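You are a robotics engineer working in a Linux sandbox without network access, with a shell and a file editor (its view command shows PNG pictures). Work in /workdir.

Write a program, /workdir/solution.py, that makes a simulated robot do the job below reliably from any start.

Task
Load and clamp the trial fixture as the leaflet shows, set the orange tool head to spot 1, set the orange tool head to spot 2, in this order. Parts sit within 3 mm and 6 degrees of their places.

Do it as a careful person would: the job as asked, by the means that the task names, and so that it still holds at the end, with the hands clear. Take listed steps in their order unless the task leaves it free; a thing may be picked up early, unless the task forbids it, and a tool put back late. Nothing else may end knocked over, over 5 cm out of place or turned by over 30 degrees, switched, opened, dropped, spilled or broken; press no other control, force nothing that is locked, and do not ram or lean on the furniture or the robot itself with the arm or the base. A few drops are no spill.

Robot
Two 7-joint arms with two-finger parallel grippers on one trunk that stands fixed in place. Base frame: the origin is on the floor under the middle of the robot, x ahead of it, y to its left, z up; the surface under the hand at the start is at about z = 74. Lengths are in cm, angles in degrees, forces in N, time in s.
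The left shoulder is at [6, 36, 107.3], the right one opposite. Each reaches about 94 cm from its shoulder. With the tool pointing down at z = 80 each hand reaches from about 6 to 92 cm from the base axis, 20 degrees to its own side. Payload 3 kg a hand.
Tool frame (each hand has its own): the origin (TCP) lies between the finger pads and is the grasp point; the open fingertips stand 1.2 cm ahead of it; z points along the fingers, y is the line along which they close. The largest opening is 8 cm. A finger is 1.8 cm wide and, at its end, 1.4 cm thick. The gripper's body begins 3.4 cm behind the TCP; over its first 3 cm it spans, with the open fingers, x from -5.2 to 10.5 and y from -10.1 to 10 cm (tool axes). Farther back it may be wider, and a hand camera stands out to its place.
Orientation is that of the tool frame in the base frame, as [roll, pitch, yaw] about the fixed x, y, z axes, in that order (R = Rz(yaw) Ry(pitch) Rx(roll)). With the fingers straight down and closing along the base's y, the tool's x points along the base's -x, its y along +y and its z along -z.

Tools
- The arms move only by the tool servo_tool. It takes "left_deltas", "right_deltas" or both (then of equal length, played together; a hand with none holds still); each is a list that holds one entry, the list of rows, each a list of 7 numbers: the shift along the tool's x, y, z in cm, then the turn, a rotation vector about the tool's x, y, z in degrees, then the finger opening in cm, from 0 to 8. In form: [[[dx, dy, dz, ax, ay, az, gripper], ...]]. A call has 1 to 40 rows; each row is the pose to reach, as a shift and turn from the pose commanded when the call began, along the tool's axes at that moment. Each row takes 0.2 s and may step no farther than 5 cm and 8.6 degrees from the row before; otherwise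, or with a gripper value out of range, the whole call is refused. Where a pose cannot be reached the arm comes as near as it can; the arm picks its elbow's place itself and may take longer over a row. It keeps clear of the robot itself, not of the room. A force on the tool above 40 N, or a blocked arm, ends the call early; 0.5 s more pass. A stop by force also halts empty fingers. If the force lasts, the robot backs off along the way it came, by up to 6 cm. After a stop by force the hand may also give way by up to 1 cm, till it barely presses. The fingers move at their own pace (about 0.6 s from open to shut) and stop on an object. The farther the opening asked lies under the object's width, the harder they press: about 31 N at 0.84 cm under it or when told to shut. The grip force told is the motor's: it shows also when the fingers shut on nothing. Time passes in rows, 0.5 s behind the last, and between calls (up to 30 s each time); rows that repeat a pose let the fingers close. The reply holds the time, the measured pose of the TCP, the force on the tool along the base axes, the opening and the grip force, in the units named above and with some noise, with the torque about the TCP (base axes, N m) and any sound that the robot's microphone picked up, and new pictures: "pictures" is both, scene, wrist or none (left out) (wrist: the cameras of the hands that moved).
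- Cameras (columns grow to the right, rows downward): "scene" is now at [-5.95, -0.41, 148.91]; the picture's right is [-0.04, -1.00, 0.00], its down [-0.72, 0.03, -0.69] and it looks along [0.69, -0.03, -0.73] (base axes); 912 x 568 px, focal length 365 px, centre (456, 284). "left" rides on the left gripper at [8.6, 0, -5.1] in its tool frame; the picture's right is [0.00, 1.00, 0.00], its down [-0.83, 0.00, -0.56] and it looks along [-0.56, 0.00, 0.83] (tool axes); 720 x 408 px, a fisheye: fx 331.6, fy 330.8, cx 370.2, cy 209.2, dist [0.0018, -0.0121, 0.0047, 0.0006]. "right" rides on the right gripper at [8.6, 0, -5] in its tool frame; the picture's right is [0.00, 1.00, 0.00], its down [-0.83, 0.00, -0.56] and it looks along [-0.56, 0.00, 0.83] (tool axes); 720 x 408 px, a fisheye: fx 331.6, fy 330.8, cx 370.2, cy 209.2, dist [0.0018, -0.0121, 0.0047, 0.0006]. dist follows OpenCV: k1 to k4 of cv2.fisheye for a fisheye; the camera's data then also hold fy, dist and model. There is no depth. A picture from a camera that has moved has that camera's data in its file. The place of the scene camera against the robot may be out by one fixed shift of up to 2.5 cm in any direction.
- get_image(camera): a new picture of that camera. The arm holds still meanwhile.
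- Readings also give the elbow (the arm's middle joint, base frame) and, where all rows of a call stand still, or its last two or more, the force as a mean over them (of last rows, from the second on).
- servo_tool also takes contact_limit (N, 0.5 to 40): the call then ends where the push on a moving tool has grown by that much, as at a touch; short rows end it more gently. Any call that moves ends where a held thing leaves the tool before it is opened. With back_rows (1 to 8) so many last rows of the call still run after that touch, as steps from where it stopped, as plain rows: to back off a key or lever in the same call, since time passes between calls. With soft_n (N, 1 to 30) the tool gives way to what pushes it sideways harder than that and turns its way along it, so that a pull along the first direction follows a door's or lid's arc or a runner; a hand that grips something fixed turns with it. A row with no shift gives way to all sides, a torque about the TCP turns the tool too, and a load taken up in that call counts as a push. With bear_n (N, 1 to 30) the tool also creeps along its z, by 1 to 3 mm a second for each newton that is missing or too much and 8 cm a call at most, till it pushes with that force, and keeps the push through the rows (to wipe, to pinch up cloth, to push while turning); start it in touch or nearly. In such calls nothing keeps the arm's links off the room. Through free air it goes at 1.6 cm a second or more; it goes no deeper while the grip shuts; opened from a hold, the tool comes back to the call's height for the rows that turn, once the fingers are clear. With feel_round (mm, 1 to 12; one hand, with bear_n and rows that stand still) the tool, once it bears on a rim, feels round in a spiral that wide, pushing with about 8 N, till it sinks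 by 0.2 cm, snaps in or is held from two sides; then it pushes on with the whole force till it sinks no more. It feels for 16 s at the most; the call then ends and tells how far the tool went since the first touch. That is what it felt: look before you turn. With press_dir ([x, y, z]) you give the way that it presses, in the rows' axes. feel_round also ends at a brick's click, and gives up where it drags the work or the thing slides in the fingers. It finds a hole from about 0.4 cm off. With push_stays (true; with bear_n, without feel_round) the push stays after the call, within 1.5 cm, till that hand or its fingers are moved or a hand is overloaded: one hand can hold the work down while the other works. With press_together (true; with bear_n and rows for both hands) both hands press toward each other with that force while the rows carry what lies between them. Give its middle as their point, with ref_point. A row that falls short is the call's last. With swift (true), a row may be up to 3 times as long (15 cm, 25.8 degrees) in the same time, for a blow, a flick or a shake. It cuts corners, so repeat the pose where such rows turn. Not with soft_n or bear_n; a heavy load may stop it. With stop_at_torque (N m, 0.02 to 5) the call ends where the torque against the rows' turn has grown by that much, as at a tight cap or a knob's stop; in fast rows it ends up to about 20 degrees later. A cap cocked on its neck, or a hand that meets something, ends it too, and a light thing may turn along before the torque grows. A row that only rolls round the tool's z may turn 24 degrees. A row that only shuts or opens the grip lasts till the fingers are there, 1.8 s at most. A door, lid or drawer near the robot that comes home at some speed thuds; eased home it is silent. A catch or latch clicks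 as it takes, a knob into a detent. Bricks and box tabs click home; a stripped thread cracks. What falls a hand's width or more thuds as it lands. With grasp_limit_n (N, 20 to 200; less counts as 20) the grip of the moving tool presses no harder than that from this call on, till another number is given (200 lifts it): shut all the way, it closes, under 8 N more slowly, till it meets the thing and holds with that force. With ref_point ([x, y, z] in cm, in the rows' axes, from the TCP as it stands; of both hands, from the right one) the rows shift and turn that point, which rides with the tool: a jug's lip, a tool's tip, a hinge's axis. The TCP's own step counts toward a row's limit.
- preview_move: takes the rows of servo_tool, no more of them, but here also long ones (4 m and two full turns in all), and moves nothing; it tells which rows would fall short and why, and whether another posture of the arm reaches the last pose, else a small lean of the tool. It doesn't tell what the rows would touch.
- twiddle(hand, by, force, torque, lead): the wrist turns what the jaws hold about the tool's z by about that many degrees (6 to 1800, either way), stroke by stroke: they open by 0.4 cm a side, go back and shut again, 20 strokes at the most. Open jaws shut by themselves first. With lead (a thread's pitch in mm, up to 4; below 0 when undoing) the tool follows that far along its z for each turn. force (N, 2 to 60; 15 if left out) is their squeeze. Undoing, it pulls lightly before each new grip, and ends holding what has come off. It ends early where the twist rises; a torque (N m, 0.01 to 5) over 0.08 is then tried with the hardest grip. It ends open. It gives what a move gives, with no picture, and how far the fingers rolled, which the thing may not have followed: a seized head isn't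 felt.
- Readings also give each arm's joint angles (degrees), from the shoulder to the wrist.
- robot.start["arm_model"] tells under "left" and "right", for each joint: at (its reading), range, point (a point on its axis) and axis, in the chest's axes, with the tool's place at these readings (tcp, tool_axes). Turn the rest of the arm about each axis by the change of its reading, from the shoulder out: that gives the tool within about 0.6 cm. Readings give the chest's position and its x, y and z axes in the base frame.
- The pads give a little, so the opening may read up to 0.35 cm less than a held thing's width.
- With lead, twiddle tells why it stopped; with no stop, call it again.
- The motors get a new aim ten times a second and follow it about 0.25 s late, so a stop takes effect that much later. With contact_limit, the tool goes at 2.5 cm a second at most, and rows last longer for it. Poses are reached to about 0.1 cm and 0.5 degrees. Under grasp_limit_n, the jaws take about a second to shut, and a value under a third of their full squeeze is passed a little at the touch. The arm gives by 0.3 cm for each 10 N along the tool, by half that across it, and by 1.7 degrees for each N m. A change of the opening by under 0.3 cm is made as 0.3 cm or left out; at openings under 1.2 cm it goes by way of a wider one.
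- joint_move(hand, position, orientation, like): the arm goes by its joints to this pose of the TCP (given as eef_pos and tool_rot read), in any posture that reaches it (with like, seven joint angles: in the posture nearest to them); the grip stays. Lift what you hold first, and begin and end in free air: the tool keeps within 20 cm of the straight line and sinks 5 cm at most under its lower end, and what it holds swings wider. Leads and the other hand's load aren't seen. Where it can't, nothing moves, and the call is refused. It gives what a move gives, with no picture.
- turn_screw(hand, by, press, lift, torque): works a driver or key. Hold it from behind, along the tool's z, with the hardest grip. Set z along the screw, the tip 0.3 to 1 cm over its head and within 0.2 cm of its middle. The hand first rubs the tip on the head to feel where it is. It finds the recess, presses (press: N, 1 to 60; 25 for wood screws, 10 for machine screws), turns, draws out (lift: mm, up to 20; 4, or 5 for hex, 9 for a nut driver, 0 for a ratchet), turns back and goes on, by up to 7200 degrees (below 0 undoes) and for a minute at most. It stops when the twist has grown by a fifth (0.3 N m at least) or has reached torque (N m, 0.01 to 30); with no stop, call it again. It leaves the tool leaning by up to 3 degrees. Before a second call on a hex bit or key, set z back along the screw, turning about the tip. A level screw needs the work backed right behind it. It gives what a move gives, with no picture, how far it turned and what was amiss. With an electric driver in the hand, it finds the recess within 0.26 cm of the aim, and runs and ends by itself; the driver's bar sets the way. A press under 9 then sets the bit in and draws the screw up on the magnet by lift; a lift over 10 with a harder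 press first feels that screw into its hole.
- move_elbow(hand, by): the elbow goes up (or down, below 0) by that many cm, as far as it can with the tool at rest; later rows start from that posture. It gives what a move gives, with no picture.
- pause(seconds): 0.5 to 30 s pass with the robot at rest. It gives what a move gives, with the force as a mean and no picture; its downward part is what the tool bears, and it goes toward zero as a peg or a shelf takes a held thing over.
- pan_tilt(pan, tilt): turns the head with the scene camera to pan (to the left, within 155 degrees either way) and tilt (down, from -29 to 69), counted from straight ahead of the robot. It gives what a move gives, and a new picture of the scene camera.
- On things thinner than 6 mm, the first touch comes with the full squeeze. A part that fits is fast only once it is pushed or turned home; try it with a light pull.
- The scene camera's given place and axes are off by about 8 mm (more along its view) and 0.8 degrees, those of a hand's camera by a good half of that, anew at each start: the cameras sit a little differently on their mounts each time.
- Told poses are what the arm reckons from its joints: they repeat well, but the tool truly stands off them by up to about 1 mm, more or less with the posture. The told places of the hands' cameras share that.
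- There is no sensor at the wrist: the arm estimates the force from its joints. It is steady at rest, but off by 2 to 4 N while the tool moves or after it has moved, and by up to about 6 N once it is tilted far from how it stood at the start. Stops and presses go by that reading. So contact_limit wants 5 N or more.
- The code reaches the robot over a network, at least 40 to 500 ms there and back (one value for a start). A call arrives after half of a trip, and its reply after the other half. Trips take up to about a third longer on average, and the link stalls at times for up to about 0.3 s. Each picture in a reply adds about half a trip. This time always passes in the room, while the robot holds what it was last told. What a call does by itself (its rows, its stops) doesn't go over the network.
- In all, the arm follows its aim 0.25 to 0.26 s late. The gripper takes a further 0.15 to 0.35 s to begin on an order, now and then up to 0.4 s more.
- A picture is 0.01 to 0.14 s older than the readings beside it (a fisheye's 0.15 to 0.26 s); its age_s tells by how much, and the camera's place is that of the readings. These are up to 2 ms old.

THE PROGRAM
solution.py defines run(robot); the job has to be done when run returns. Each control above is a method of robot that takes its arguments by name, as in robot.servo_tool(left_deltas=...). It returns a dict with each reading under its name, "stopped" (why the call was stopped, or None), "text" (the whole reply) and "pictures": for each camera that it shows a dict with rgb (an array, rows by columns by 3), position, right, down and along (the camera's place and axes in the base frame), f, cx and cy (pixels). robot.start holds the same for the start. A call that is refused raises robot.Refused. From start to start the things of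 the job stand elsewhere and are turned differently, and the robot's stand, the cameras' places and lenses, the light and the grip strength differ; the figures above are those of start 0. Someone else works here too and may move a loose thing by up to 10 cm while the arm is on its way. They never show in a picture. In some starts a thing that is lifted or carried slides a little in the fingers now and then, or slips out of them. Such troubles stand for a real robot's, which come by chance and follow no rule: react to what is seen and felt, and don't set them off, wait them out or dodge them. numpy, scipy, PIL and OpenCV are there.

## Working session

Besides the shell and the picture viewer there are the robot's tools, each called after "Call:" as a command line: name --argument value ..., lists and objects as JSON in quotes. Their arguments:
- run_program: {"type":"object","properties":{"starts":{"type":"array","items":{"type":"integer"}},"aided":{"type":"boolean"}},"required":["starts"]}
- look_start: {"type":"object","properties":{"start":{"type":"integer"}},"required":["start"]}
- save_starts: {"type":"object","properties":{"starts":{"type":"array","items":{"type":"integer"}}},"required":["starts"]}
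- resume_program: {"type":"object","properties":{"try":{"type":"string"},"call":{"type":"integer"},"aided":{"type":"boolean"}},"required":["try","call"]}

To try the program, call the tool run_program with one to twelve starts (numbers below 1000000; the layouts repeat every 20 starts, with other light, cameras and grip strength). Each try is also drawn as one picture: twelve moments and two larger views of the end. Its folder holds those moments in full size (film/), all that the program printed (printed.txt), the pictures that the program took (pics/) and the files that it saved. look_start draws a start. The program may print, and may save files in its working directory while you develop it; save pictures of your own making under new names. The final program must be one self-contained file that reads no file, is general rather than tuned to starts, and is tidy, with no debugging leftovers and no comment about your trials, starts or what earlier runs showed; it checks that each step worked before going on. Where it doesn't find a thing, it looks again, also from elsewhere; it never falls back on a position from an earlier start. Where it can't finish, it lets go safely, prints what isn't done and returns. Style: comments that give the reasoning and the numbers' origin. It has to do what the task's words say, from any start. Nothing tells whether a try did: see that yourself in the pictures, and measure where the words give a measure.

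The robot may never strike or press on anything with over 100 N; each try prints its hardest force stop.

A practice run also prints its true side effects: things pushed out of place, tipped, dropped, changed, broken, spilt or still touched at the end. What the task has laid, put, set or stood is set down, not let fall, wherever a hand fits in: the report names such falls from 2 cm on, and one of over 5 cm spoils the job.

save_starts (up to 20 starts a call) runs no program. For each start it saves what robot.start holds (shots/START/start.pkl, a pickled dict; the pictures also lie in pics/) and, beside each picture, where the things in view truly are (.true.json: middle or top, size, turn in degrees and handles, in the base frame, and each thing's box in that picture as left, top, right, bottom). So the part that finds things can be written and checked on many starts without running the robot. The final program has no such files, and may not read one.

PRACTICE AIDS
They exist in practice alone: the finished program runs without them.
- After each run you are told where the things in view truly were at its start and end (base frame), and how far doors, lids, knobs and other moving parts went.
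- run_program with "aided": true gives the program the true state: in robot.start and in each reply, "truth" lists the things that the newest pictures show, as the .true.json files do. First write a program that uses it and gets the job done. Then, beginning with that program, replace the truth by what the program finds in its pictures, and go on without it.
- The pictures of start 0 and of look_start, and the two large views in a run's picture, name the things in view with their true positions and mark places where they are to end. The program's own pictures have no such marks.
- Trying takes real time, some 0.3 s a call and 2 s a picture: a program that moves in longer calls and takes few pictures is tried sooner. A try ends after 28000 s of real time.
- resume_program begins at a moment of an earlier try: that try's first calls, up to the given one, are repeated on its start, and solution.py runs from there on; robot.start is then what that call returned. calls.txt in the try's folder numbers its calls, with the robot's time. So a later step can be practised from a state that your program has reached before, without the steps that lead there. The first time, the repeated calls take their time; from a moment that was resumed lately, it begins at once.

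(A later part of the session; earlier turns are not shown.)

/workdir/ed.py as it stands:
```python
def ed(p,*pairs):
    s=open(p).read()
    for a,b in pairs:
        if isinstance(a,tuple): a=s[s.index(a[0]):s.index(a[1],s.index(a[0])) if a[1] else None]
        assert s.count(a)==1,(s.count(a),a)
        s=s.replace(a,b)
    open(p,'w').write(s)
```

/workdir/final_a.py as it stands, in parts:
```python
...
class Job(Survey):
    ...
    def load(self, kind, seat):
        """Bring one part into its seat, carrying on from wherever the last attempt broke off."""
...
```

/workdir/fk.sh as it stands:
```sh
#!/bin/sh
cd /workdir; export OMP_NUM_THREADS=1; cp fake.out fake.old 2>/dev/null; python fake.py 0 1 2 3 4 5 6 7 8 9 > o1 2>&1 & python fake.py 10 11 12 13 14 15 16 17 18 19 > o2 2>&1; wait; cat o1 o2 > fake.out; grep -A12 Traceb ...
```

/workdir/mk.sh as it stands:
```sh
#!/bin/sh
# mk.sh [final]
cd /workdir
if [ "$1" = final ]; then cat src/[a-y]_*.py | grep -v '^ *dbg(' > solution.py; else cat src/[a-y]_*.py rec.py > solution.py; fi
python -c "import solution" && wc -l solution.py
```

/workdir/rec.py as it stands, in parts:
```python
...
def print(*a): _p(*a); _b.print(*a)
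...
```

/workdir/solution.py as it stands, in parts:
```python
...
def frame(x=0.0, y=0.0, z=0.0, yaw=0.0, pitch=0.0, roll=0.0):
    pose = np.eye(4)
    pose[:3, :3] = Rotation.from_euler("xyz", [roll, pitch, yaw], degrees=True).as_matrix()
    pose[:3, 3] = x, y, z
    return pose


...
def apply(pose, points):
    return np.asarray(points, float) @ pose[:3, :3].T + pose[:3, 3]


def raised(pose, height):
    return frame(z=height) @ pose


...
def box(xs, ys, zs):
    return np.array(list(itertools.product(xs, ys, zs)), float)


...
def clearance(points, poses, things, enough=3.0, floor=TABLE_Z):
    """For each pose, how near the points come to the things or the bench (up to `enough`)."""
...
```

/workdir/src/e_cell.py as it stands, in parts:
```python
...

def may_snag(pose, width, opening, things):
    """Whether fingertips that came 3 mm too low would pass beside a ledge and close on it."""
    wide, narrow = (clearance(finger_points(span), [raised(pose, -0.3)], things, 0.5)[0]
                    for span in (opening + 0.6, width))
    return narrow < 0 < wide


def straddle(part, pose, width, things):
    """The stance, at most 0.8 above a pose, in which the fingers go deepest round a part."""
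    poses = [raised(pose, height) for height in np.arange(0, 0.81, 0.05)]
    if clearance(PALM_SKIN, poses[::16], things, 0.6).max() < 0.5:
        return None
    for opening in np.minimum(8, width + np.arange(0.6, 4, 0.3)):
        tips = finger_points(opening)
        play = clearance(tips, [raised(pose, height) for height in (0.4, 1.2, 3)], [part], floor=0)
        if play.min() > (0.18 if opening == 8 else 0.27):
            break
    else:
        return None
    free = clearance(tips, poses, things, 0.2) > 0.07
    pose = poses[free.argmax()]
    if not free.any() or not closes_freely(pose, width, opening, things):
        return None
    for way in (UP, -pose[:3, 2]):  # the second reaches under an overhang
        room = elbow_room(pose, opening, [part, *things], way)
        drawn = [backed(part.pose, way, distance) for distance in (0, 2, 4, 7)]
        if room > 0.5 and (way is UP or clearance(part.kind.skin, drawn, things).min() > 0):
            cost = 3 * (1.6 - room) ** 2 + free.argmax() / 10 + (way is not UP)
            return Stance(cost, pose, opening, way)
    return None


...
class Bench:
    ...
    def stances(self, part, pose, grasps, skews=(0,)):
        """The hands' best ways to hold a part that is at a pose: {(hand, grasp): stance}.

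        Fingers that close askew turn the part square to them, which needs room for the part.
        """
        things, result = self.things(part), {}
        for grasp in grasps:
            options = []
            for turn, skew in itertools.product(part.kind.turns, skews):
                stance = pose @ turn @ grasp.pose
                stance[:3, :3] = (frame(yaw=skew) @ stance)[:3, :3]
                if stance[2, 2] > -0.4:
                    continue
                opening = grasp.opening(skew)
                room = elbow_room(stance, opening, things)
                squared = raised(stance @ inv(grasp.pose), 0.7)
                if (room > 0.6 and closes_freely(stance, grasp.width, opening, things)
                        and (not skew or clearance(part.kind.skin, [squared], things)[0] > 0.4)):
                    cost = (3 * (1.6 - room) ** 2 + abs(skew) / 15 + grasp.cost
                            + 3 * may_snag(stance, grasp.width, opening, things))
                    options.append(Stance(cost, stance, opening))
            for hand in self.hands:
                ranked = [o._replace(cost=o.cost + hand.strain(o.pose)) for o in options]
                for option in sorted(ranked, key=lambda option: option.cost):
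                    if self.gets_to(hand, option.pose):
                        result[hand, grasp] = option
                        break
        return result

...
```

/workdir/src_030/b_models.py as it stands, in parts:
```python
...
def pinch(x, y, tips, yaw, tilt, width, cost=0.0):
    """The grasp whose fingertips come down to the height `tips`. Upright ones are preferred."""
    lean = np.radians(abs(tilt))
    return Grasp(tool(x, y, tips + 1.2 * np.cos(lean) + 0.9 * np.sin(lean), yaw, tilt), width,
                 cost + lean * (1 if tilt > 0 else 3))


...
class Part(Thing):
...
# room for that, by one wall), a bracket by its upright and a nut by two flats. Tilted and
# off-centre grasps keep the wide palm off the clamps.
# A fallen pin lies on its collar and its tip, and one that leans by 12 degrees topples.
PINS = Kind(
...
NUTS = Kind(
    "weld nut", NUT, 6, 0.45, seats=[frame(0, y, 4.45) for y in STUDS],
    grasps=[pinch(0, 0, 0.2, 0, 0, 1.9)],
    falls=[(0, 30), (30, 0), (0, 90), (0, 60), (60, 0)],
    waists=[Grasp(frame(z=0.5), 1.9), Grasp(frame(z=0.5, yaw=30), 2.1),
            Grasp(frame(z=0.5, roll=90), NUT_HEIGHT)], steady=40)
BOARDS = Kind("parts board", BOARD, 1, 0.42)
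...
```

```bash
cd /workdir && export OMP_NUM_THREADS=1 && cp -r src src_033 && cat > te.py <<'EOF'
from ed import ed
ed('src/b_models.py',
('grasps=[pinch(0, 0, 0.2, 0, 0, 1.9)],','grasps=[pinch(0, 0, 0.15, 0, 0, 1.9), pinch(0, 0, 0.33, 0, 0, 1.9, 1)],'),
('# off-centre grasps keep the wide palm off the clamps.\n','# off-centre grasps keep the wide palm off the clamps, a nut\'s shallow one the tips off its rib.\n'))
ed('src/e_cell.py',
(('def may_snag','def straddle'),'''def may_snag(pose, width, opening, things):
    """Whether fingertips that came 2 mm too low would meet a ledge, rather than a flat floor."""
    stroke = np.linspace(width / 2, opening / 2 + 1.4, 5)
    tips = apply(raised(pose, -0.2), box((-0.9, 0, 0.9), np.r_[stroke, -stroke], (1.2,)))
    sunk = clearance(np.zeros((1, 3)), [frame(*tip) for tip in tips], things, 0.5) < 0
    return sunk.any() and not sunk.all()


'''),
('''                    cost = (3 * (1.6 - room) ** 2 + abs(skew) / 15 + grasp.cost
                            + 3 * may_snag(stance, grasp.width, opening, things))
''','''                    snag = part in self.loose and may_snag(stance, grasp.width, opening, things)
                    cost = 3 * (1.6 - room) ** 2 + abs(skew) / 15 + 5 * snag + grasp.cost
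'''))
EOF
python te.py && ./mk.sh && cat > t49.py <<'EOF'
from solution import *
from builtins import print
b=Part(BOARDS,frame(50,0,74))
for g in NUTS.grasps:
  for dz in (0.03,-0.12):
    y=[yaw for yaw in range(0,91,2) if may_snag(frame(50,3,76.6+dz,yaw)@g.pose,1.9,3.3,[b])]; print(dz,y[:1],y[-1:],len(y))
EOF
python t49.py; ./fk.sh
```

```text
1825 solution.py
0.03 [22] [90] 35
-0.12 [22] [90] 35
0.03 [] [] 0
-0.12 [] [] 0
    s.robot.w=g.width; s.note('|',part.kind.name.split()[1][:3],hand.name[0],round(yaw_of(stance)),*([] if part.kind is NUTS else [f't{np.degrees(np.arcsin(stance[2,0])):.0f}']),*([f'({g.pose[0,3]:g},{g.pose[1,3]:g},s{sk:.0f},c{st.cost:.1f})'] if not part.kind.small else [])); super().pick(part,hand,g,st)
                                                                                                                                                                                                                                                                                      ~~~~~~~~~~~~^^^^^^^^^^^^^^^^
  File "/workdir/src/f_job.py", line 86, in pick
    hand.move(backed(aim(1.2, 1.0), stance.way, 2), step=2)
                     ~~~^^^^^^^^^^
```

```bash
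cd /workdir && tail -3 fake.out | cut -c1-200; grep -n "view" fake.py | cut -c1-200
```

```text
    hidden = view.sees(skin, self.things(part)).sum() < 0.6 * view.sees(skin).sum()
             ^^^^^^^^^
AttributeError: 'NoneType' object has no attribute 'sees'
24:    def measure_hold(s,hand): hand.view(); hand.part.pose=hand.pose@hand.hold
25:    def check_seat(s,kind,seat,views): s.loaded.append(Part(kind,s.origin@seat)); return True
38:    def pv(views,things,colour,centre,half,step):
41:    dev.plan_view=pv
43:Hand.view=lambda h:h.servo([h.pose],pictures='wrist')
```

```bash
cd /workdir && sed -i "43s/.*/import types; Hand.view=lambda h:(h.servo([h.pose],pictures='wrist'),types.SimpleNamespace(sees=lambda *a:np.ones(1)))[1]/" fake.py && ./fk.sh && echo && ./mk.sh final && awk 'length>100' solution.py | wc -l && cp solution.py final_b.py
```

```text
0 c131 (0.83, 0; 1 c132 (0.82, 0; 2 c134 (0.82, 0; 3 c131 (0.83, 0; 4 c146 (0.82, 1; 5 c133 (0.82, 0; 6 c158 (0.82, 2; 7 c131 (0.82, 0; 8 c132 (0.83, 0; 9 c130 (0.82, 0; 10 c133 (0.83, 0; 11 c130 (0.38, 0; 12 c146 (0.83, 1; 13 c131 (0.83, 0; 14 c146 (0.83, 1; 15 c132 (0.83, 0; 16 c131 (0.83, 0; 17 c131 (0.83, 0; 18 c132 (0.83, 0; 19 c133 (0.83, 0; 
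1775 solution.py
0
```

Call:
run_program --starts '[510,511,512,513,514,515,516,517,518,519]'

```text
start 510: the program ran to its end; ended at 597 s after 221 calls; force stops 0; side effects: none; picture: runs/035_start510/film.png
truly, at the start (base frame, cm): locating pin middle [46.3, -13.1, 76.1], turned 65.0 degrees; seat bracket middle [46.9, 26.3, 76.0], turned -149.0 degrees; locating pin middle [76.7, -31.5, 76.1], turned 78.0 degrees; seat bracket middle [46.1, 15.1, 76.0], turned 33.0 degrees; short cross member middle [65.6, -16.1, 74.8], turned 14.0 degrees; black weld nut middle [54.5, -32.3, 77.1], turned -80.0 degrees; black weld nut middle [55.6, -38.2, 77.1], turned -63.0 degrees; black weld nut middle [60.4, -31.2, 77.1], turned -46.0 degrees; black weld nut middle [61.5, -37.1, 77.1], turned -29.0 degrees; orange tool head middle [69.5, 32.5, 84.5], slid to 0.0 (shut 0.0, open 34.5); left toggle clamp middle [53.5, 13.5, 81.8], turned to 85.0 degrees (shut 0.0, open 85.0); right toggle clamp middle [53.5, 0.5, 81.8], turned to 85.0 degrees (shut 0.0, open 85.0); grey parts board middle [61.0, -34.2, 75.3], turned -80.0 degrees
truly, at the end (base frame, cm): locating pin middle [62.0, 19.8, 77.9], turned 21.0 degrees; seat bracket middle [62.1, 0.4, 80.2], turned -90.0 degrees; locating pin middle [62.0, -5.8, 77.9], turned 138.0 degrees; seat bracket middle [62.0, 13.5, 80.2], turned -90.0 degrees; short cross member middle [62.0, 6.9, 78.8], turned 90.0 degrees; black weld nut middle [62.0, 15.9, 79.0], turned -90.0 degrees; black weld nut middle [62.0, 11.0, 79.0], turned -90.0 degrees; black weld nut middle [62.0, -1.9, 79.0], turned -90.0 degrees; black weld nut middle [62.0, 2.9, 79.0], turned -30.0 degrees; orange tool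 head middle [69.5, 0.4, 84.5], slid to 32.05 (shut 0.0, open 34.5); grey parts board middle [61.0, -34.2, 75.3], turned -80.0 degrees
truly, parts that move: orange tool head slides from 0 (shut) to 345 (open) mm: 0 at the start, 0 to 320.5 on the way, 320.5 at the end; left toggle clamp turns from 0 (shut) to 85 (open) degrees: 85 at the start, 0.2 to 85 on the way, 0.2 at the end; right toggle clamp turns from 0 (shut) to 85 (open) degrees: 85 at the start, 0.1 to 85 on the way, 0.1 at the end
load cross member 1: the cross member is no longer where it was
The job is done.

start 511: the program ran to its end; ended at 721 s after 277 calls; force stops 0; side effects: none; picture: runs/035_start511/film.png
truly, at the start (base frame, cm): locating pin middle [48.5, -2.1, 76.1], turned -98.0 degrees; seat bracket middle [43.6, 11.0, 76.0], turned -120.0 degrees; locating pin middle [47.5, -48.3, 76.1], turned -93.0 degrees; seat bracket middle [42.0, 0.9, 76.0], turned -175.0 degrees; short cross member middle [57.1, -21.3, 74.8], turned 174.0 degrees; black weld nut middle [45.3, -31.6, 77.1], turned -86.0 degrees; black weld nut middle [45.7, -37.6, 77.1], turned -69.0 degrees; black weld nut middle [51.3, -31.2, 77.1], turned -52.0 degrees; black weld nut middle [51.7, -37.2, 77.1], turned -35.0 degrees; orange tool head middle [64.5, 27.5, 84.5], slid to 0.0 (shut 0.0, open 34.5); left toggle clamp middle [48.5, 8.5, 81.8], turned to 85.0 degrees (shut 0.0, open 85.0); right toggle clamp middle [48.5, -4.5, 81.8], turned to 85.0 degrees (shut 0.0, open 85.0); grey parts board middle [51.5, -34.2, 75.3], turned -86.0 degrees; leaflet middle [92.7, 2.9, 87.3], turned -73.0 degrees
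truly, at the end (base frame, cm): locating pin middle [57.0, -10.8, 77.9], turned -11.0 degrees; seat bracket middle [57.0, -4.6, 80.2], turned -90.0 degrees; locating pin middle [57.0, 14.8, 77.9], turned -14.0 degrees; seat bracket middle [57.1, 8.5, 80.2], turned -90.0 degrees; short cross member middle [57.0, 1.9, 78.8], turned -90.0 degrees; black weld nut middle [57.0, 10.9, 79.0], turned -90.0 degrees; black weld nut middle [57.0, -2.1, 79.0], turned -90.0 degrees; black weld nut middle [57.0, -6.9, 79.0], turned -90.0 degrees; black weld nut middle [57.0, 6.1, 79.0], turned -30.0 degrees; orange tool head middle [64.5, -4.5, 84.5], slid to 31.98 (shut 0.0, open 34.5); grey parts board middle [51.5, -34.2, 75.3], turned -86.0 degrees
truly, parts that move: orange tool head slides from 0 (shut) to 345 (open) mm: 0 at the start, 0 to 319.8 on the way, 319.8 at the end; left toggle clamp turns from 0 (shut) to 85 (open) degrees: 85 at the start, 0.2 to 85 on the way, 0.2 at the end; right toggle clamp turns from 0 (shut) to 85 (open) degrees: 85 at the start, 0.1 to 85 on the way, 0.1 at the end
set the tool head to spot 1: the tool head stands 0.4 cm off the spot
set the tool head to spot 1: the tool head stands 0.3 cm off the spot
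set the tool head to spot 1: the tool head stands 0.3 cm off the spot
set the tool head to spot 1: the tool head stands 0.3 cm off the spot
set the tool head to spot 2: the tool head stands 0.3 cm off the spot
The job is done.

start 512: the program ran to its end; ended at 714 s after 248 calls; force stops 0; side effects: none; picture: runs/035_start512/film.png
truly, at the start (base frame, cm): locating pin middle [48.5, -27.2, 76.1], turned -12.0 degrees; seat bracket middle [46.8, 40.3, 76.0], turned -106.0 degrees; locating pin middle [68.7, -33.8, 76.1], turned -11.0 degrees; seat bracket middle [46.0, 17.0, 76.0], turned -150.0 degrees; short cross member middle [67.2, -13.5, 74.8], turned -3.0 degrees; black weld nut middle [56.1, -27.1, 77.1], turned -75.0 degrees; black weld nut middle [57.7, -32.9, 77.1], turned -58.0 degrees; black weld nut middle [61.9, -25.5, 77.1], turned -41.0 degrees; black weld nut middle [63.5, -31.3, 77.1], turned -24.0 degrees; orange tool head middle [69.5, 37.5, 84.5], slid to 0.0 (shut 0.0, open 34.5); left toggle clamp middle [53.5, 18.5, 81.8], turned to 85.0 degrees (shut 0.0, open 85.0); right toggle clamp middle [53.5, 5.5, 81.8], turned to 85.0 degrees (shut 0.0, open 85.0); grey parts board middle [62.7, -28.4, 75.3], turned -75.0 degrees
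truly, at the end (base frame, cm): locating pin middle [62.0, 24.8, 77.9], turned -58.0 degrees; seat bracket middle [62.1, 18.5, 80.2], turned -90.0 degrees; locating pin middle [62.0, -0.8, 77.9], turned 57.0 degrees; seat bracket middle [62.0, 5.5, 80.2], turned -90.0 degrees; short cross member middle [62.0, 11.9, 78.8], turned 90.0 degrees; black weld nut middle [62.1, 20.9, 79.0], turned -30.0 degrees; black weld nut middle [62.0, 7.9, 79.0], turned -90.0 degrees; black weld nut middle [62.0, 3.0, 79.0], turned -90.0 degrees; black weld nut middle [62.0, 16.1, 79.0], turned -30.0 degrees; orange tool head middle [69.5, 5.5, 84.5], slid to 32.0 (shut 0.0, open 34.5)
truly, parts that move: orange tool head slides from 0 (shut) to 345 (open) mm: 0 at the start, 0 to 320 on the way, 320 at the end; left toggle clamp turns from 0 (shut) to 85 (open) degrees: 85 at the start, -0 to 85 on the way, -0 at the end; right toggle clamp turns from 0 (shut) to 85 (open) degrees: 85 at the start, -0 to 85 on the way, -0 at the end
load weld nut 4: stopped in row 16 (right hand): the held thing left the tool; the commanded pose is now the measured one
The job is done.

start 513: the program ran to its end; ended at 1880 s after 343 calls; force stops 1, the hardest at 40 N; side effects: trial bracket1 on the floor; picture: runs/035_start513/film.png
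truly, at the start (base frame, cm): locating pin middle [75.6, -16.2, 76.1], turned -58.0 degrees; seat bracket middle [60.1, 58.3, 76.0], turned 46.0 degrees; locating pin middle [45.4, -6.7, 76.1], turned -160.0 degrees; seat bracket middle [41.8, 23.0, 76.0], turned -129.0 degrees; short cross member middle [64.2, -4.4, 74.8], turned -168.0 degrees; black weld nut middle [50.2, -17.3, 77.1], turned -85.0 degrees; black weld nut middle [50.8, -23.3, 77.1], turned -68.0 degrees; black weld nut middle [56.2, -16.8, 77.1], turned -51.0 degrees; black weld nut middle [56.7, -22.7, 77.1], turned -34.0 degrees; orange tool head middle [64.5, 42.5, 84.5], slid to 0.0 (shut 0.0, open 34.5); left toggle clamp middle [48.5, 23.5, 81.8], turned to 85.0 degrees (shut 0.0, open 85.0); right toggle clamp middle [48.5, 10.5, 81.8], turned to 85.0 degrees (shut 0.0, open 85.0); grey parts board middle [56.5, -19.8, 75.3], turned -85.0 degrees
truly, at the end (base frame, cm): locating pin middle [57.0, 4.2, 77.9], turned -11.0 degrees; seat bracket middle [57.1, 23.5, 80.2], turned -90.0 degrees; locating pin middle [57.0, 29.8, 77.9], turned 156.0 degrees; seat bracket middle [60.4, -7.1, 2.1], turned -42.0 degrees; short cross member middle [57.0, 16.9, 78.8], turned -90.0 degrees; black weld nut middle [50.2, -17.3, 77.1], turned -85.0 degrees; black weld nut middle [50.8, -23.3, 77.1], turned -68.0 degrees; black weld nut middle [56.2, -16.8, 77.1], turned -51.0 degrees; black weld nut middle [56.7, -22.7, 77.1], turned -34.0 degrees; orange tool head middle [64.5, 42.5, 84.5], slid to 0.0 (shut 0.0, open 34.5); left toggle clamp middle [48.5, 23.5, 81.8], turned to 85.0 degrees (shut 0.0, open 85.0)
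truly, parts that move: orange tool head slides from 0 (shut) to 345 (open) mm: 0 at the start, 0 to 0 on the way, 0 at the end; left toggle clamp turns from 0 (shut) to 85 (open) degrees: 85 at the start, 85 to 85 on the way, 85 at the end; right toggle clamp turns from 0 (shut) to 85 (open) degrees: 85 at the start, 85 to 85 on the way, 85 at the end
load seat bracket 2: stopped in row 11 (left hand): the held thing left the tool; the commanded pose is now the measured one
load seat bracket 2: no seat bracket is found where a hand can take it
load seat bracket 2: no seat bracket is found where a hand can take it
load seat bracket 2: no seat bracket is found where a hand can take it
load seat bracket 2: stopped in row 19 (right hand): the force on the tool passed its limit at 40 N (the readings are from after the stop); the commanded pose is now the measured one
load seat bracket 2: the seat bracket is no longer where it was
Not done: load seat bracket 2, load weld nut 1, load weld nut 2, load weld nut 3, load weld nut 4, shut clamp 1, shut clamp 2, set the tool head to spot 1, set the tool head to spot 2

start 514: the program ran to its end; ended at 723 s after 249 calls; force stops 0; side effects: none; picture: runs/035_start514/film.png
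truly, at the start (base frame, cm): locating pin middle [69.4, -43.8, 76.1], turned 160.0 degrees; seat bracket middle [58.7, 47.0, 76.0], turned 116.0 degrees; locating pin middle [84.9, -26.3, 76.1], turned -134.0 degrees; seat bracket middle [51.2, 10.8, 76.0], turned -18.0 degrees; short cross member middle [73.0, -18.1, 74.8], turned -174.0 degrees; black weld nut middle [59.0, -27.5, 77.1], turned -90.0 degrees; black weld nut middle [59.0, -33.5, 77.1], turned -73.0 degrees; black weld nut middle [65.0, -27.5, 77.1], turned -56.0 degrees; black weld nut middle [65.0, -33.5, 77.1], turned -39.0 degrees; orange tool head middle [74.5, 32.5, 84.5], slid to 0.0 (shut 0.0, open 34.5); left toggle clamp middle [58.5, 13.5, 81.8], turned to 85.0 degrees (shut 0.0, open 85.0); right toggle clamp middle [58.5, 0.5, 81.8], turned to 85.0 degrees (shut 0.0, open 85.0); grey parts board middle [65.0, -30.5, 75.3], turned -90.0 degrees
truly, at the end (base frame, cm): locating pin middle [67.0, 19.8, 77.9], turned -21.0 degrees; seat bracket middle [67.1, 13.5, 80.2], turned -90.0 degrees; locating pin middle [67.0, -5.8, 77.9], turned -164.0 degrees; seat bracket middle [67.0, 0.5, 80.2], turned -90.0 degrees; short cross member middle [67.1, 7.0, 78.8], turned -90.0 degrees; black weld nut middle [67.1, 15.9, 79.0], turned 31.0 degrees; black weld nut middle [67.0, 2.9, 79.0], turned -90.0 degrees; black weld nut middle [67.0, -2.0, 79.0], turned -90.0 degrees; black weld nut middle [67.1, 11.1, 79.0], turned -30.0 degrees; orange tool head middle [74.5, 0.5, 84.5], slid to 32.0 (shut 0.0, open 34.5)
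truly, parts that move: orange tool head slides from 0 (shut) to 345 (open) mm: 0 at the start, 0 to 320 on the way, 320 at the end; left toggle clamp turns from 0 (shut) to 85 (open) degrees: 85 at the start, 0.1 to 85 on the way, 0.1 at the end; right toggle clamp turns from 0 (shut) to 85 (open) degrees: 85 at the start, -0 to 85 on the way, -0 at the end
load seat bracket 1: stopped in row 8 (left hand): the held thing left the tool; the commanded pose is now the measured one
The job is done.

start 515: the program ran to its end; ended at 768 s after 236 calls; force stops 0; side effects: none; picture: runs/035_start515/film.png
truly, at the start (base frame, cm): locating pin middle [46.1, -35.8, 76.1], turned 80.0 degrees; seat bracket middle [43.5, 50.6, 76.0], turned -105.0 degrees; locating pin middle [30.4, -27.0, 76.1], turned -41.0 degrees; seat bracket middle [33.6, 38.9, 76.0], turned -37.0 degrees; short cross member middle [44.8, -11.2, 74.8], turned 179.0 degrees; black weld nut middle [40.4, -21.8, 77.1], turned -90.0 degrees; black weld nut middle [40.4, -27.8, 77.1], turned -73.0 degrees; black weld nut middle [46.4, -21.9, 77.1], turned -56.0 degrees; black weld nut middle [46.4, -27.9, 77.1], turned -39.0 degrees; orange tool head middle [54.5, 37.5, 84.5], slid to 0.0 (shut 0.0, open 34.5); grey parts board middle [46.4, -24.9, 75.3], turned -90.0 degrees; leaflet middle [81.6, 13.6, 87.3], turned -93.0 degrees; left toggle clamp middle [38.5, 18.5, 81.8], turned to 85.0 degrees (shut 0.0, open 85.0); right toggle clamp middle [38.5, 5.5, 81.8], turned to 85.0 degrees (shut 0.0, open 85.0)
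truly, at the end (base frame, cm): locating pin middle [47.0, 24.8, 77.9], turned 141.0 degrees; seat bracket middle [47.1, 18.5, 80.2], turned -90.0 degrees; locating pin middle [47.0, -0.8, 77.9], turned -40.0 degrees; seat bracket middle [47.1, 5.5, 80.2], turned -90.0 degrees; short cross member middle [47.0, 11.9, 78.8], turned -90.0 degrees; black weld nut middle [46.9, 20.9, 79.0], turned -90.0 degrees; black weld nut middle [47.0, 7.9, 79.0], turned -90.0 degrees; black weld nut middle [47.0, 3.1, 79.0], turned -90.0 degrees; black weld nut middle [47.1, 16.1, 79.0], turned -30.0 degrees; orange tool head middle [54.5, 5.5, 84.5], slid to 32.03 (shut 0.0, open 34.5); left toggle clamp middle [42.1, 18.5, 83.3], turned to 0.2 degrees (shut 0.0, open 85.0); grey parts board middle [46.4, -24.9, 75.3], turned -90.0 degrees
truly, parts that move: orange tool head slides from 0 (shut) to 345 (open) mm: 0 at the start, 0 to 320.7 on the way, 320.3 at the end; left toggle clamp turns from 0 (shut) to 85 (open) degrees: 85 at the start, 0.2 to 85 on the way, 0.2 at the end; right toggle clamp turns from 0 (shut) to 85 (open) degrees: 85 at the start, 0 to 85 on the way, 0 at the end
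load seat bracket 2: the seat bracket is no longer where it was
load seat bracket 2: the right arm fell short of its goal
load seat bracket 2: the right arm fell short of its goal
The job is done.

start 516: the program ran to its end; ended at 1390 s after 378 calls; force stops 0; side effects: none; picture: runs/035_start516/film.png
truly, at the start (base frame, cm): locating pin middle [54.5, -44.0, 76.1], turned 109.0 degrees; seat bracket middle [48.2, 33.1, 76.0], turned 44.0 degrees; locating pin middle [81.4, -23.6, 76.1], turned -139.0 degrees; seat bracket middle [44.4, 14.3, 76.0], turned -92.0 degrees; short cross member middle [61.7, -18.3, 74.8], turned -6.0 degrees; black weld nut middle [54.0, -27.5, 77.1], turned -90.0 degrees; black weld nut middle [54.0, -33.5, 77.1], turned -73.0 degrees; black weld nut middle [60.0, -27.5, 77.1], turned -56.0 degrees; black weld nut middle [60.0, -33.5, 77.1], turned -39.0 degrees; orange tool head middle [69.5, 32.5, 84.5], slid to 0.0 (shut 0.0, open 34.5); grey parts board middle [60.0, -30.5, 75.3], turned -90.0 degrees; right toggle clamp middle [53.5, 0.5, 81.8], turned to 85.0 degrees (shut 0.0, open 85.0); left toggle clamp middle [53.5, 13.5, 81.8], turned to 85.0 degrees (shut 0.0, open 85.0)
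truly, at the end (base frame, cm): locating pin middle [62.0, -5.8, 77.9], turned -73.0 degrees; seat bracket middle [62.0, 13.5, 80.2], turned -90.0 degrees; locating pin middle [62.0, 19.8, 77.9], turned -34.0 degrees; seat bracket middle [62.1, 0.5, 80.2], turned -90.0 degrees; short cross member middle [62.1, 7.0, 78.8], turned 90.0 degrees; black weld nut middle [62.0, 15.9, 79.0], turned -90.0 degrees; black weld nut middle [61.9, 11.1, 79.0], turned -90.0 degrees; black weld nut middle [62.0, 2.9, 79.0], turned -90.0 degrees; black weld nut middle [62.0, -2.0, 79.0], turned -90.0 degrees; orange tool head middle [69.5, 0.5, 84.5], slid to 32.03 (shut 0.0, open 34.5); grey parts board middle [60.0, -30.5, 75.3], turned -90.0 degrees
truly, parts that move: orange tool head slides from 0 (shut) to 345 (open) mm: 0 at the start, 0 to 320.3 on the way, 320.3 at the end; right toggle clamp turns from 0 (shut) to 85 (open) degrees: 85 at the start, -0 to 85 on the way, -0 at the end; left toggle clamp turns from 0 (shut) to 85 (open) degrees: 85 at the start, -0 to 85 on the way, -0 at the end
load locating pin 1: stopped in row 27 (right hand): the held thing left the tool; the commanded pose is now the measured one
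load locating pin 2: stopped in row 25 (right hand): the held thing left the tool; the commanded pose is now the measured one
load locating pin 2: the locating pin did not come between the fingers as it should
load weld nut 1: stopped in row 13 (right hand): the held thing left the tool; the commanded pose is now the measured one
load weld nut 2: stopped in row 4 (right hand): the held thing left the tool; the commanded pose is now the measured one
The job is done.

start 517: the program ran to its end; ended at 550 s after 205 calls; force stops 0; side effects: none; picture: runs/035_start517/film.png
truly, at the start (base frame, cm): locating pin middle [44.0, -28.5, 76.1], turned -46.0 degrees; seat bracket middle [47.1, 34.2, 76.0], turned -157.0 degrees; locating pin middle [80.6, -18.5, 76.1], turned -145.0 degrees; seat bracket middle [60.1, 51.4, 76.0], turned -85.0 degrees; short cross member middle [68.1, -8.7, 74.8], turned -175.0 degrees; black weld nut middle [54.0, -22.5, 77.1], turned -90.0 degrees; black weld nut middle [54.0, -28.5, 77.1], turned -73.0 degrees; black weld nut middle [60.0, -22.5, 77.1], turned -56.0 degrees; black weld nut middle [60.0, -28.5, 77.1], turned -39.0 degrees; orange tool head middle [69.5, 37.5, 84.5], slid to 0.0 (shut 0.0, open 34.5); left toggle clamp middle [53.5, 18.5, 81.8], turned to 85.0 degrees (shut 0.0, open 85.0); right toggle clamp middle [53.5, 5.5, 81.8], turned to 85.0 degrees (shut 0.0, open 85.0); grey parts board middle [60.0, -25.5, 75.3], turned -90.0 degrees
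truly, at the end (base frame, cm): locating pin middle [62.0, 24.8, 77.9], turned -78.0 degrees; seat bracket middle [62.0, 5.5, 80.2], turned -90.0 degrees; locating pin middle [62.0, -0.8, 77.9], turned -101.0 degrees; seat bracket middle [62.1, 18.5, 80.2], turned -90.0 degrees; short cross member middle [62.0, 11.9, 78.8], turned -90.0 degrees; black weld nut middle [62.1, 20.9, 79.0], turned -90.0 degrees; black weld nut middle [62.0, 7.9, 79.0], turned -90.0 degrees; black weld nut middle [62.0, 3.1, 79.0], turned -90.0 degrees; black weld nut middle [62.1, 16.1, 79.0], turned -30.0 degrees; orange tool head middle [69.5, 5.5, 84.5], slid to 32.02 (shut 0.0, open 34.5)
truly, parts that move: orange tool head slides from 0 (shut) to 345 (open) mm: 0 at the start, 0 to 321 on the way, 320.2 at the end; left toggle clamp turns from 0 (shut) to 85 (open) degrees: 85 at the start, -0 to 85 on the way, -0 at the end; right toggle clamp turns from 0 (shut) to 85 (open) degrees: 85 at the start, 0.1 to 85 on the way, 0.1 at the end
The job is done.

start 518: the program ran to its end; ended at 611 s after 215 calls; force stops 0; side effects: none; picture: runs/035_start518/film.png
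truly, at the start (base frame, cm): locating pin middle [45.6, -5.8, 76.1], turned -82.0 degrees; seat bracket middle [51.9, 44.5, 76.0], turned 15.0 degrees; locating pin middle [55.9, -13.2, 76.1], turned 167.0 degrees; seat bracket middle [43.5, 25.5, 76.0], turned 95.0 degrees; short cross member middle [60.0, -19.3, 74.8], turned -3.0 degrees; black weld nut middle [54.4, -33.5, 77.1], turned -68.0 degrees; black weld nut middle [56.7, -39.0, 77.1], turned -51.0 degrees; black weld nut middle [59.9, -31.2, 77.1], turned -34.0 degrees; black weld nut middle [62.2, -36.8, 77.1], turned -17.0 degrees; orange tool head middle [64.5, 32.5, 84.5], slid to 0.0 (shut 0.0, open 34.5); left toggle clamp middle [48.5, 13.5, 81.8], turned to 85.0 degrees (shut 0.0, open 85.0); right toggle clamp middle [48.5, 0.5, 81.8], turned to 85.0 degrees (shut 0.0, open 85.0); grey parts board middle [61.1, -34.0, 75.3], turned -68.0 degrees
truly, at the end (base frame, cm): locating pin middle [57.0, 19.8, 77.9], turned -111.0 degrees; seat bracket middle [57.0, 13.5, 80.2], turned -90.0 degrees; locating pin middle [57.0, -5.8, 77.9], turned -148.0 degrees; seat bracket middle [57.1, 0.5, 80.2], turned -90.0 degrees; short cross member middle [57.0, 7.0, 78.8], turned 90.0 degrees; black weld nut middle [57.1, 15.9, 79.0], turned -90.0 degrees; black weld nut middle [57.0, 2.9, 79.0], turned -90.0 degrees; black weld nut middle [57.0, -2.0, 79.0], turned -90.0 degrees; black weld nut middle [57.1, 11.1, 79.0], turned -30.0 degrees; orange tool head middle [64.5, 0.5, 84.5], slid to 32.02 (shut 0.0, open 34.5); grey parts board middle [61.1, -34.0, 75.3], turned -68.0 degrees
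truly, parts that move: orange tool head slides from 0 (shut) to 345 (open) mm: 0 at the start, 0 to 320.2 on the way, 320.2 at the end; left toggle clamp turns from 0 (shut) to 85 (open) degrees: 85 at the start, -0 to 85 on the way, -0 at the end; right toggle clamp turns from 0 (shut) to 85 (open) degrees: 85 at the start, 0.2 to 85 on the way, 0.2 at the end
The job is done.

start 519: the program ran to its end; ended at 652 s after 220 calls; force stops 0; side effects: none; picture: runs/035_start519/film.png
truly, at the start (base frame, cm): locating pin middle [51.9, -3.1, 76.1], turned -93.0 degrees; seat bracket middle [56.6, 53.2, 76.0], turned 161.0 degrees; locating pin middle [38.0, -7.9, 76.1], turned -121.0 degrees; seat bracket middle [37.3, 14.5, 76.0], turned -127.0 degrees; short cross member middle [51.7, -32.8, 74.8], turned 11.0 degrees; black weld nut middle [52.3, -7.2, 77.1], turned -108.0 degrees; black weld nut middle [50.4, -12.9, 77.1], turned -91.0 degrees; black weld nut middle [58.0, -9.1, 77.1], turned -74.0 degrees; black weld nut middle [56.1, -14.8, 77.1], turned -57.0 degrees; orange tool head middle [59.5, 42.5, 84.5], slid to 0.0 (shut 0.0, open 34.5); left toggle clamp middle [43.5, 23.5, 81.8], turned to 85.0 degrees (shut 0.0, open 85.0); right toggle clamp middle [43.5, 10.5, 81.8], turned to 85.0 degrees (shut 0.0, open 85.0); grey parts board middle [57.1, -12.0, 75.3], turned -108.0 degrees
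truly, at the end (base frame, cm): locating pin middle [52.0, 4.2, 77.9], turned -63.0 degrees; seat bracket middle [52.1, 23.6, 80.2], turned -90.0 degrees; locating pin middle [52.0, 29.8, 77.9], turned -167.0 degrees; seat bracket middle [52.0, 10.5, 80.2], turned -91.0 degrees; short cross member middle [52.1, 17.0, 78.8], turned 90.0 degrees; black weld nut middle [52.0, 25.9, 79.0], turned -90.0 degrees; black weld nut middle [52.0, 12.9, 79.0], turned -90.0 degrees; black weld nut middle [52.1, 8.1, 79.0], turned -150.0 degrees; black weld nut middle [52.1, 21.1, 79.0], turned -30.0 degrees; orange tool head middle [59.5, 10.5, 84.5], slid to 32.0 (shut 0.0, open 34.5); left toggle clamp middle [47.1, 23.5, 83.3], turned to -0.0 degrees (shut 0.0, open 85.0)
truly, parts that move: orange tool head slides from 0 (shut) to 345 (open) mm: 0 at the start, 0 to 320 on the way, 320 at the end; left toggle clamp turns from 0 (shut) to 85 (open) degrees: 85 at the start, -0 to 85 on the way, -0 at the end; right toggle clamp turns from 0 (shut) to 85 (open) degrees: 85 at the start, -0 to 85 on the way, -0 at the end
The job is done.
```

Call:
save_starts --starts '[511,513,515]'

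```text
shots/511: start.pkl, pics/000_scene.true.json, pics/000_right.true.json, pics/000_left.true.json
shots/513: start.pkl, pics/000_scene.true.json, pics/000_right.true.json, pics/000_left.true.json
shots/515: start.pkl, pics/000_scene.true.json, pics/000_right.true.json, pics/000_left.true.json
```

```bash
cd /workdir && cp -r src src_035 && cat > pm.py <<'EOF'
import sys,glob,numpy as np,cv2
d='runs/%s/pics/'%sys.argv[1]; ims=[]
for n in sys.argv[2:]:
    f=glob.glob(d+'%03d_*.png'%int(n))[0]
    im=np.ascontiguousarray(np.clip(cv2.imread(f)[::-1,::-1]*1.2,0,255).astype(np.uint8)); cv2.putText(im,f[len(d):-4],(4,20),0,.8,(255,255,0),2); ims.append(im)
if len(ims)%2: ims.append(0*ims[0])
cv2.imwrite('pics/a.png',cv2.resize(np.vstack([np.hstack(ims[i:i+2]) for i in range(0,len(ims),2)]),None,fx=.75,fy=.75,interpolation=cv2.INTER_AREA))
EOF
python - <<'EOF'
import json,glob,numpy as np
d='runs/035_start513/pics/'
print('; '.join('%s %s'%(f[len(d):len(d)+5],','.join('%.0f'%v for v in json.load(open(f))['position'])) for f in sorted(glob.glob(d+'*.json'))[32:]))
EOF
```

```text
125_l 59,26,95; 130_l 59,26,97; 133_l 45,26,93; 135_l 45,26,88; 143_l 32,23,100; 146_l 39,33,98; 149_l 49,25,99; 152_l 42,10,98; 154_l 49,16,97; 158_l 54,9,93; 162_l 46,28,102; 164_l 50,36,95; 166_l 57,32,97; 169_l 50,18,100; 171_l 58,28,99; 174_l 68,20,99; 177_l 65,10,97; 179_l 70,16,96; 181_l 77,11,96; 185_l 66,26,96; 187_l 69,34,93; 189_l 76,30,93; 192_l 47,7,98; 194_l 54,12,97; 196_l 59,6,97; 201_l 53,11,95; 204_l 58,18,98; 208_l 64,12,96; 213_l 51,5,100; 217_l 49,18,99; 220_l 52,11,100; 222_l 64,15,99; 228_l 68,3,99; 231_l 65,13,96; 233_l 74,15,94; 236_l 77,7,94; 239_l 65,9,100; 241_l 72,19,99; 244_l 82,11,99; 247_l 65,19,96; 249_l 69,26,95; 251_l 76,21,95; 255_l 68,23,106; 257_l 79,28,106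; 259_l 90,22,98; 261_l 51,8,100; 263_l 60,17,99; 266_l 69,8,99; 269_l 53,11,93; 271_l 59,17,96; 273_l 65,11,96; 277_l 69,19,96; 279_l 73,26,95; 281_l 80,22,95; 283_l 66,13,97; 285_l 74,15,94; 287_l 81,10,94; 290_l 32,23,100; 292_l 39,33,99; 294_l 49,25,99; 300_l 42,9,97; 303_l 49,14,95; 307_l 54,7,95; 310_l 46,28,102; 312_l 50,36,95; 315_l 57,32,96; 317_l 47,10,98; 319_l 53,16,97; 321_l 58,10,97; 324_l 50,18,100; 326_l 58,28,99; 329_l 67,20,99; 332_l 65,15,97; 334_l 70,22,96; 336_l 76,17,96; 340_l 69,20,96; 342_l 73,27,95; 344_l 80,23,95; 346_l 67,15,97; 348_l 73,21,95; 350_l 80,16,95; 353_l 41,33,108; 355_l 49,18,97; 357_l 57,20,99; 359_l 65,32,95; 363_l 45,32,104; 365_l 65,60,104; 367_l 42,63,102; 370_r 41,1,109; 374_r 49,16,96; 377_r 57,6,101; 380_r 65,2,94; 383_r 45,3,105; 387_r 65,-26,105; 390_r 42,-29,104; 395_r 83,-7,95
```

```bash
cd /workdir && python pm.py 035_start513 143 149 154 204 370 383 387 395
```

```text
(no output)
```

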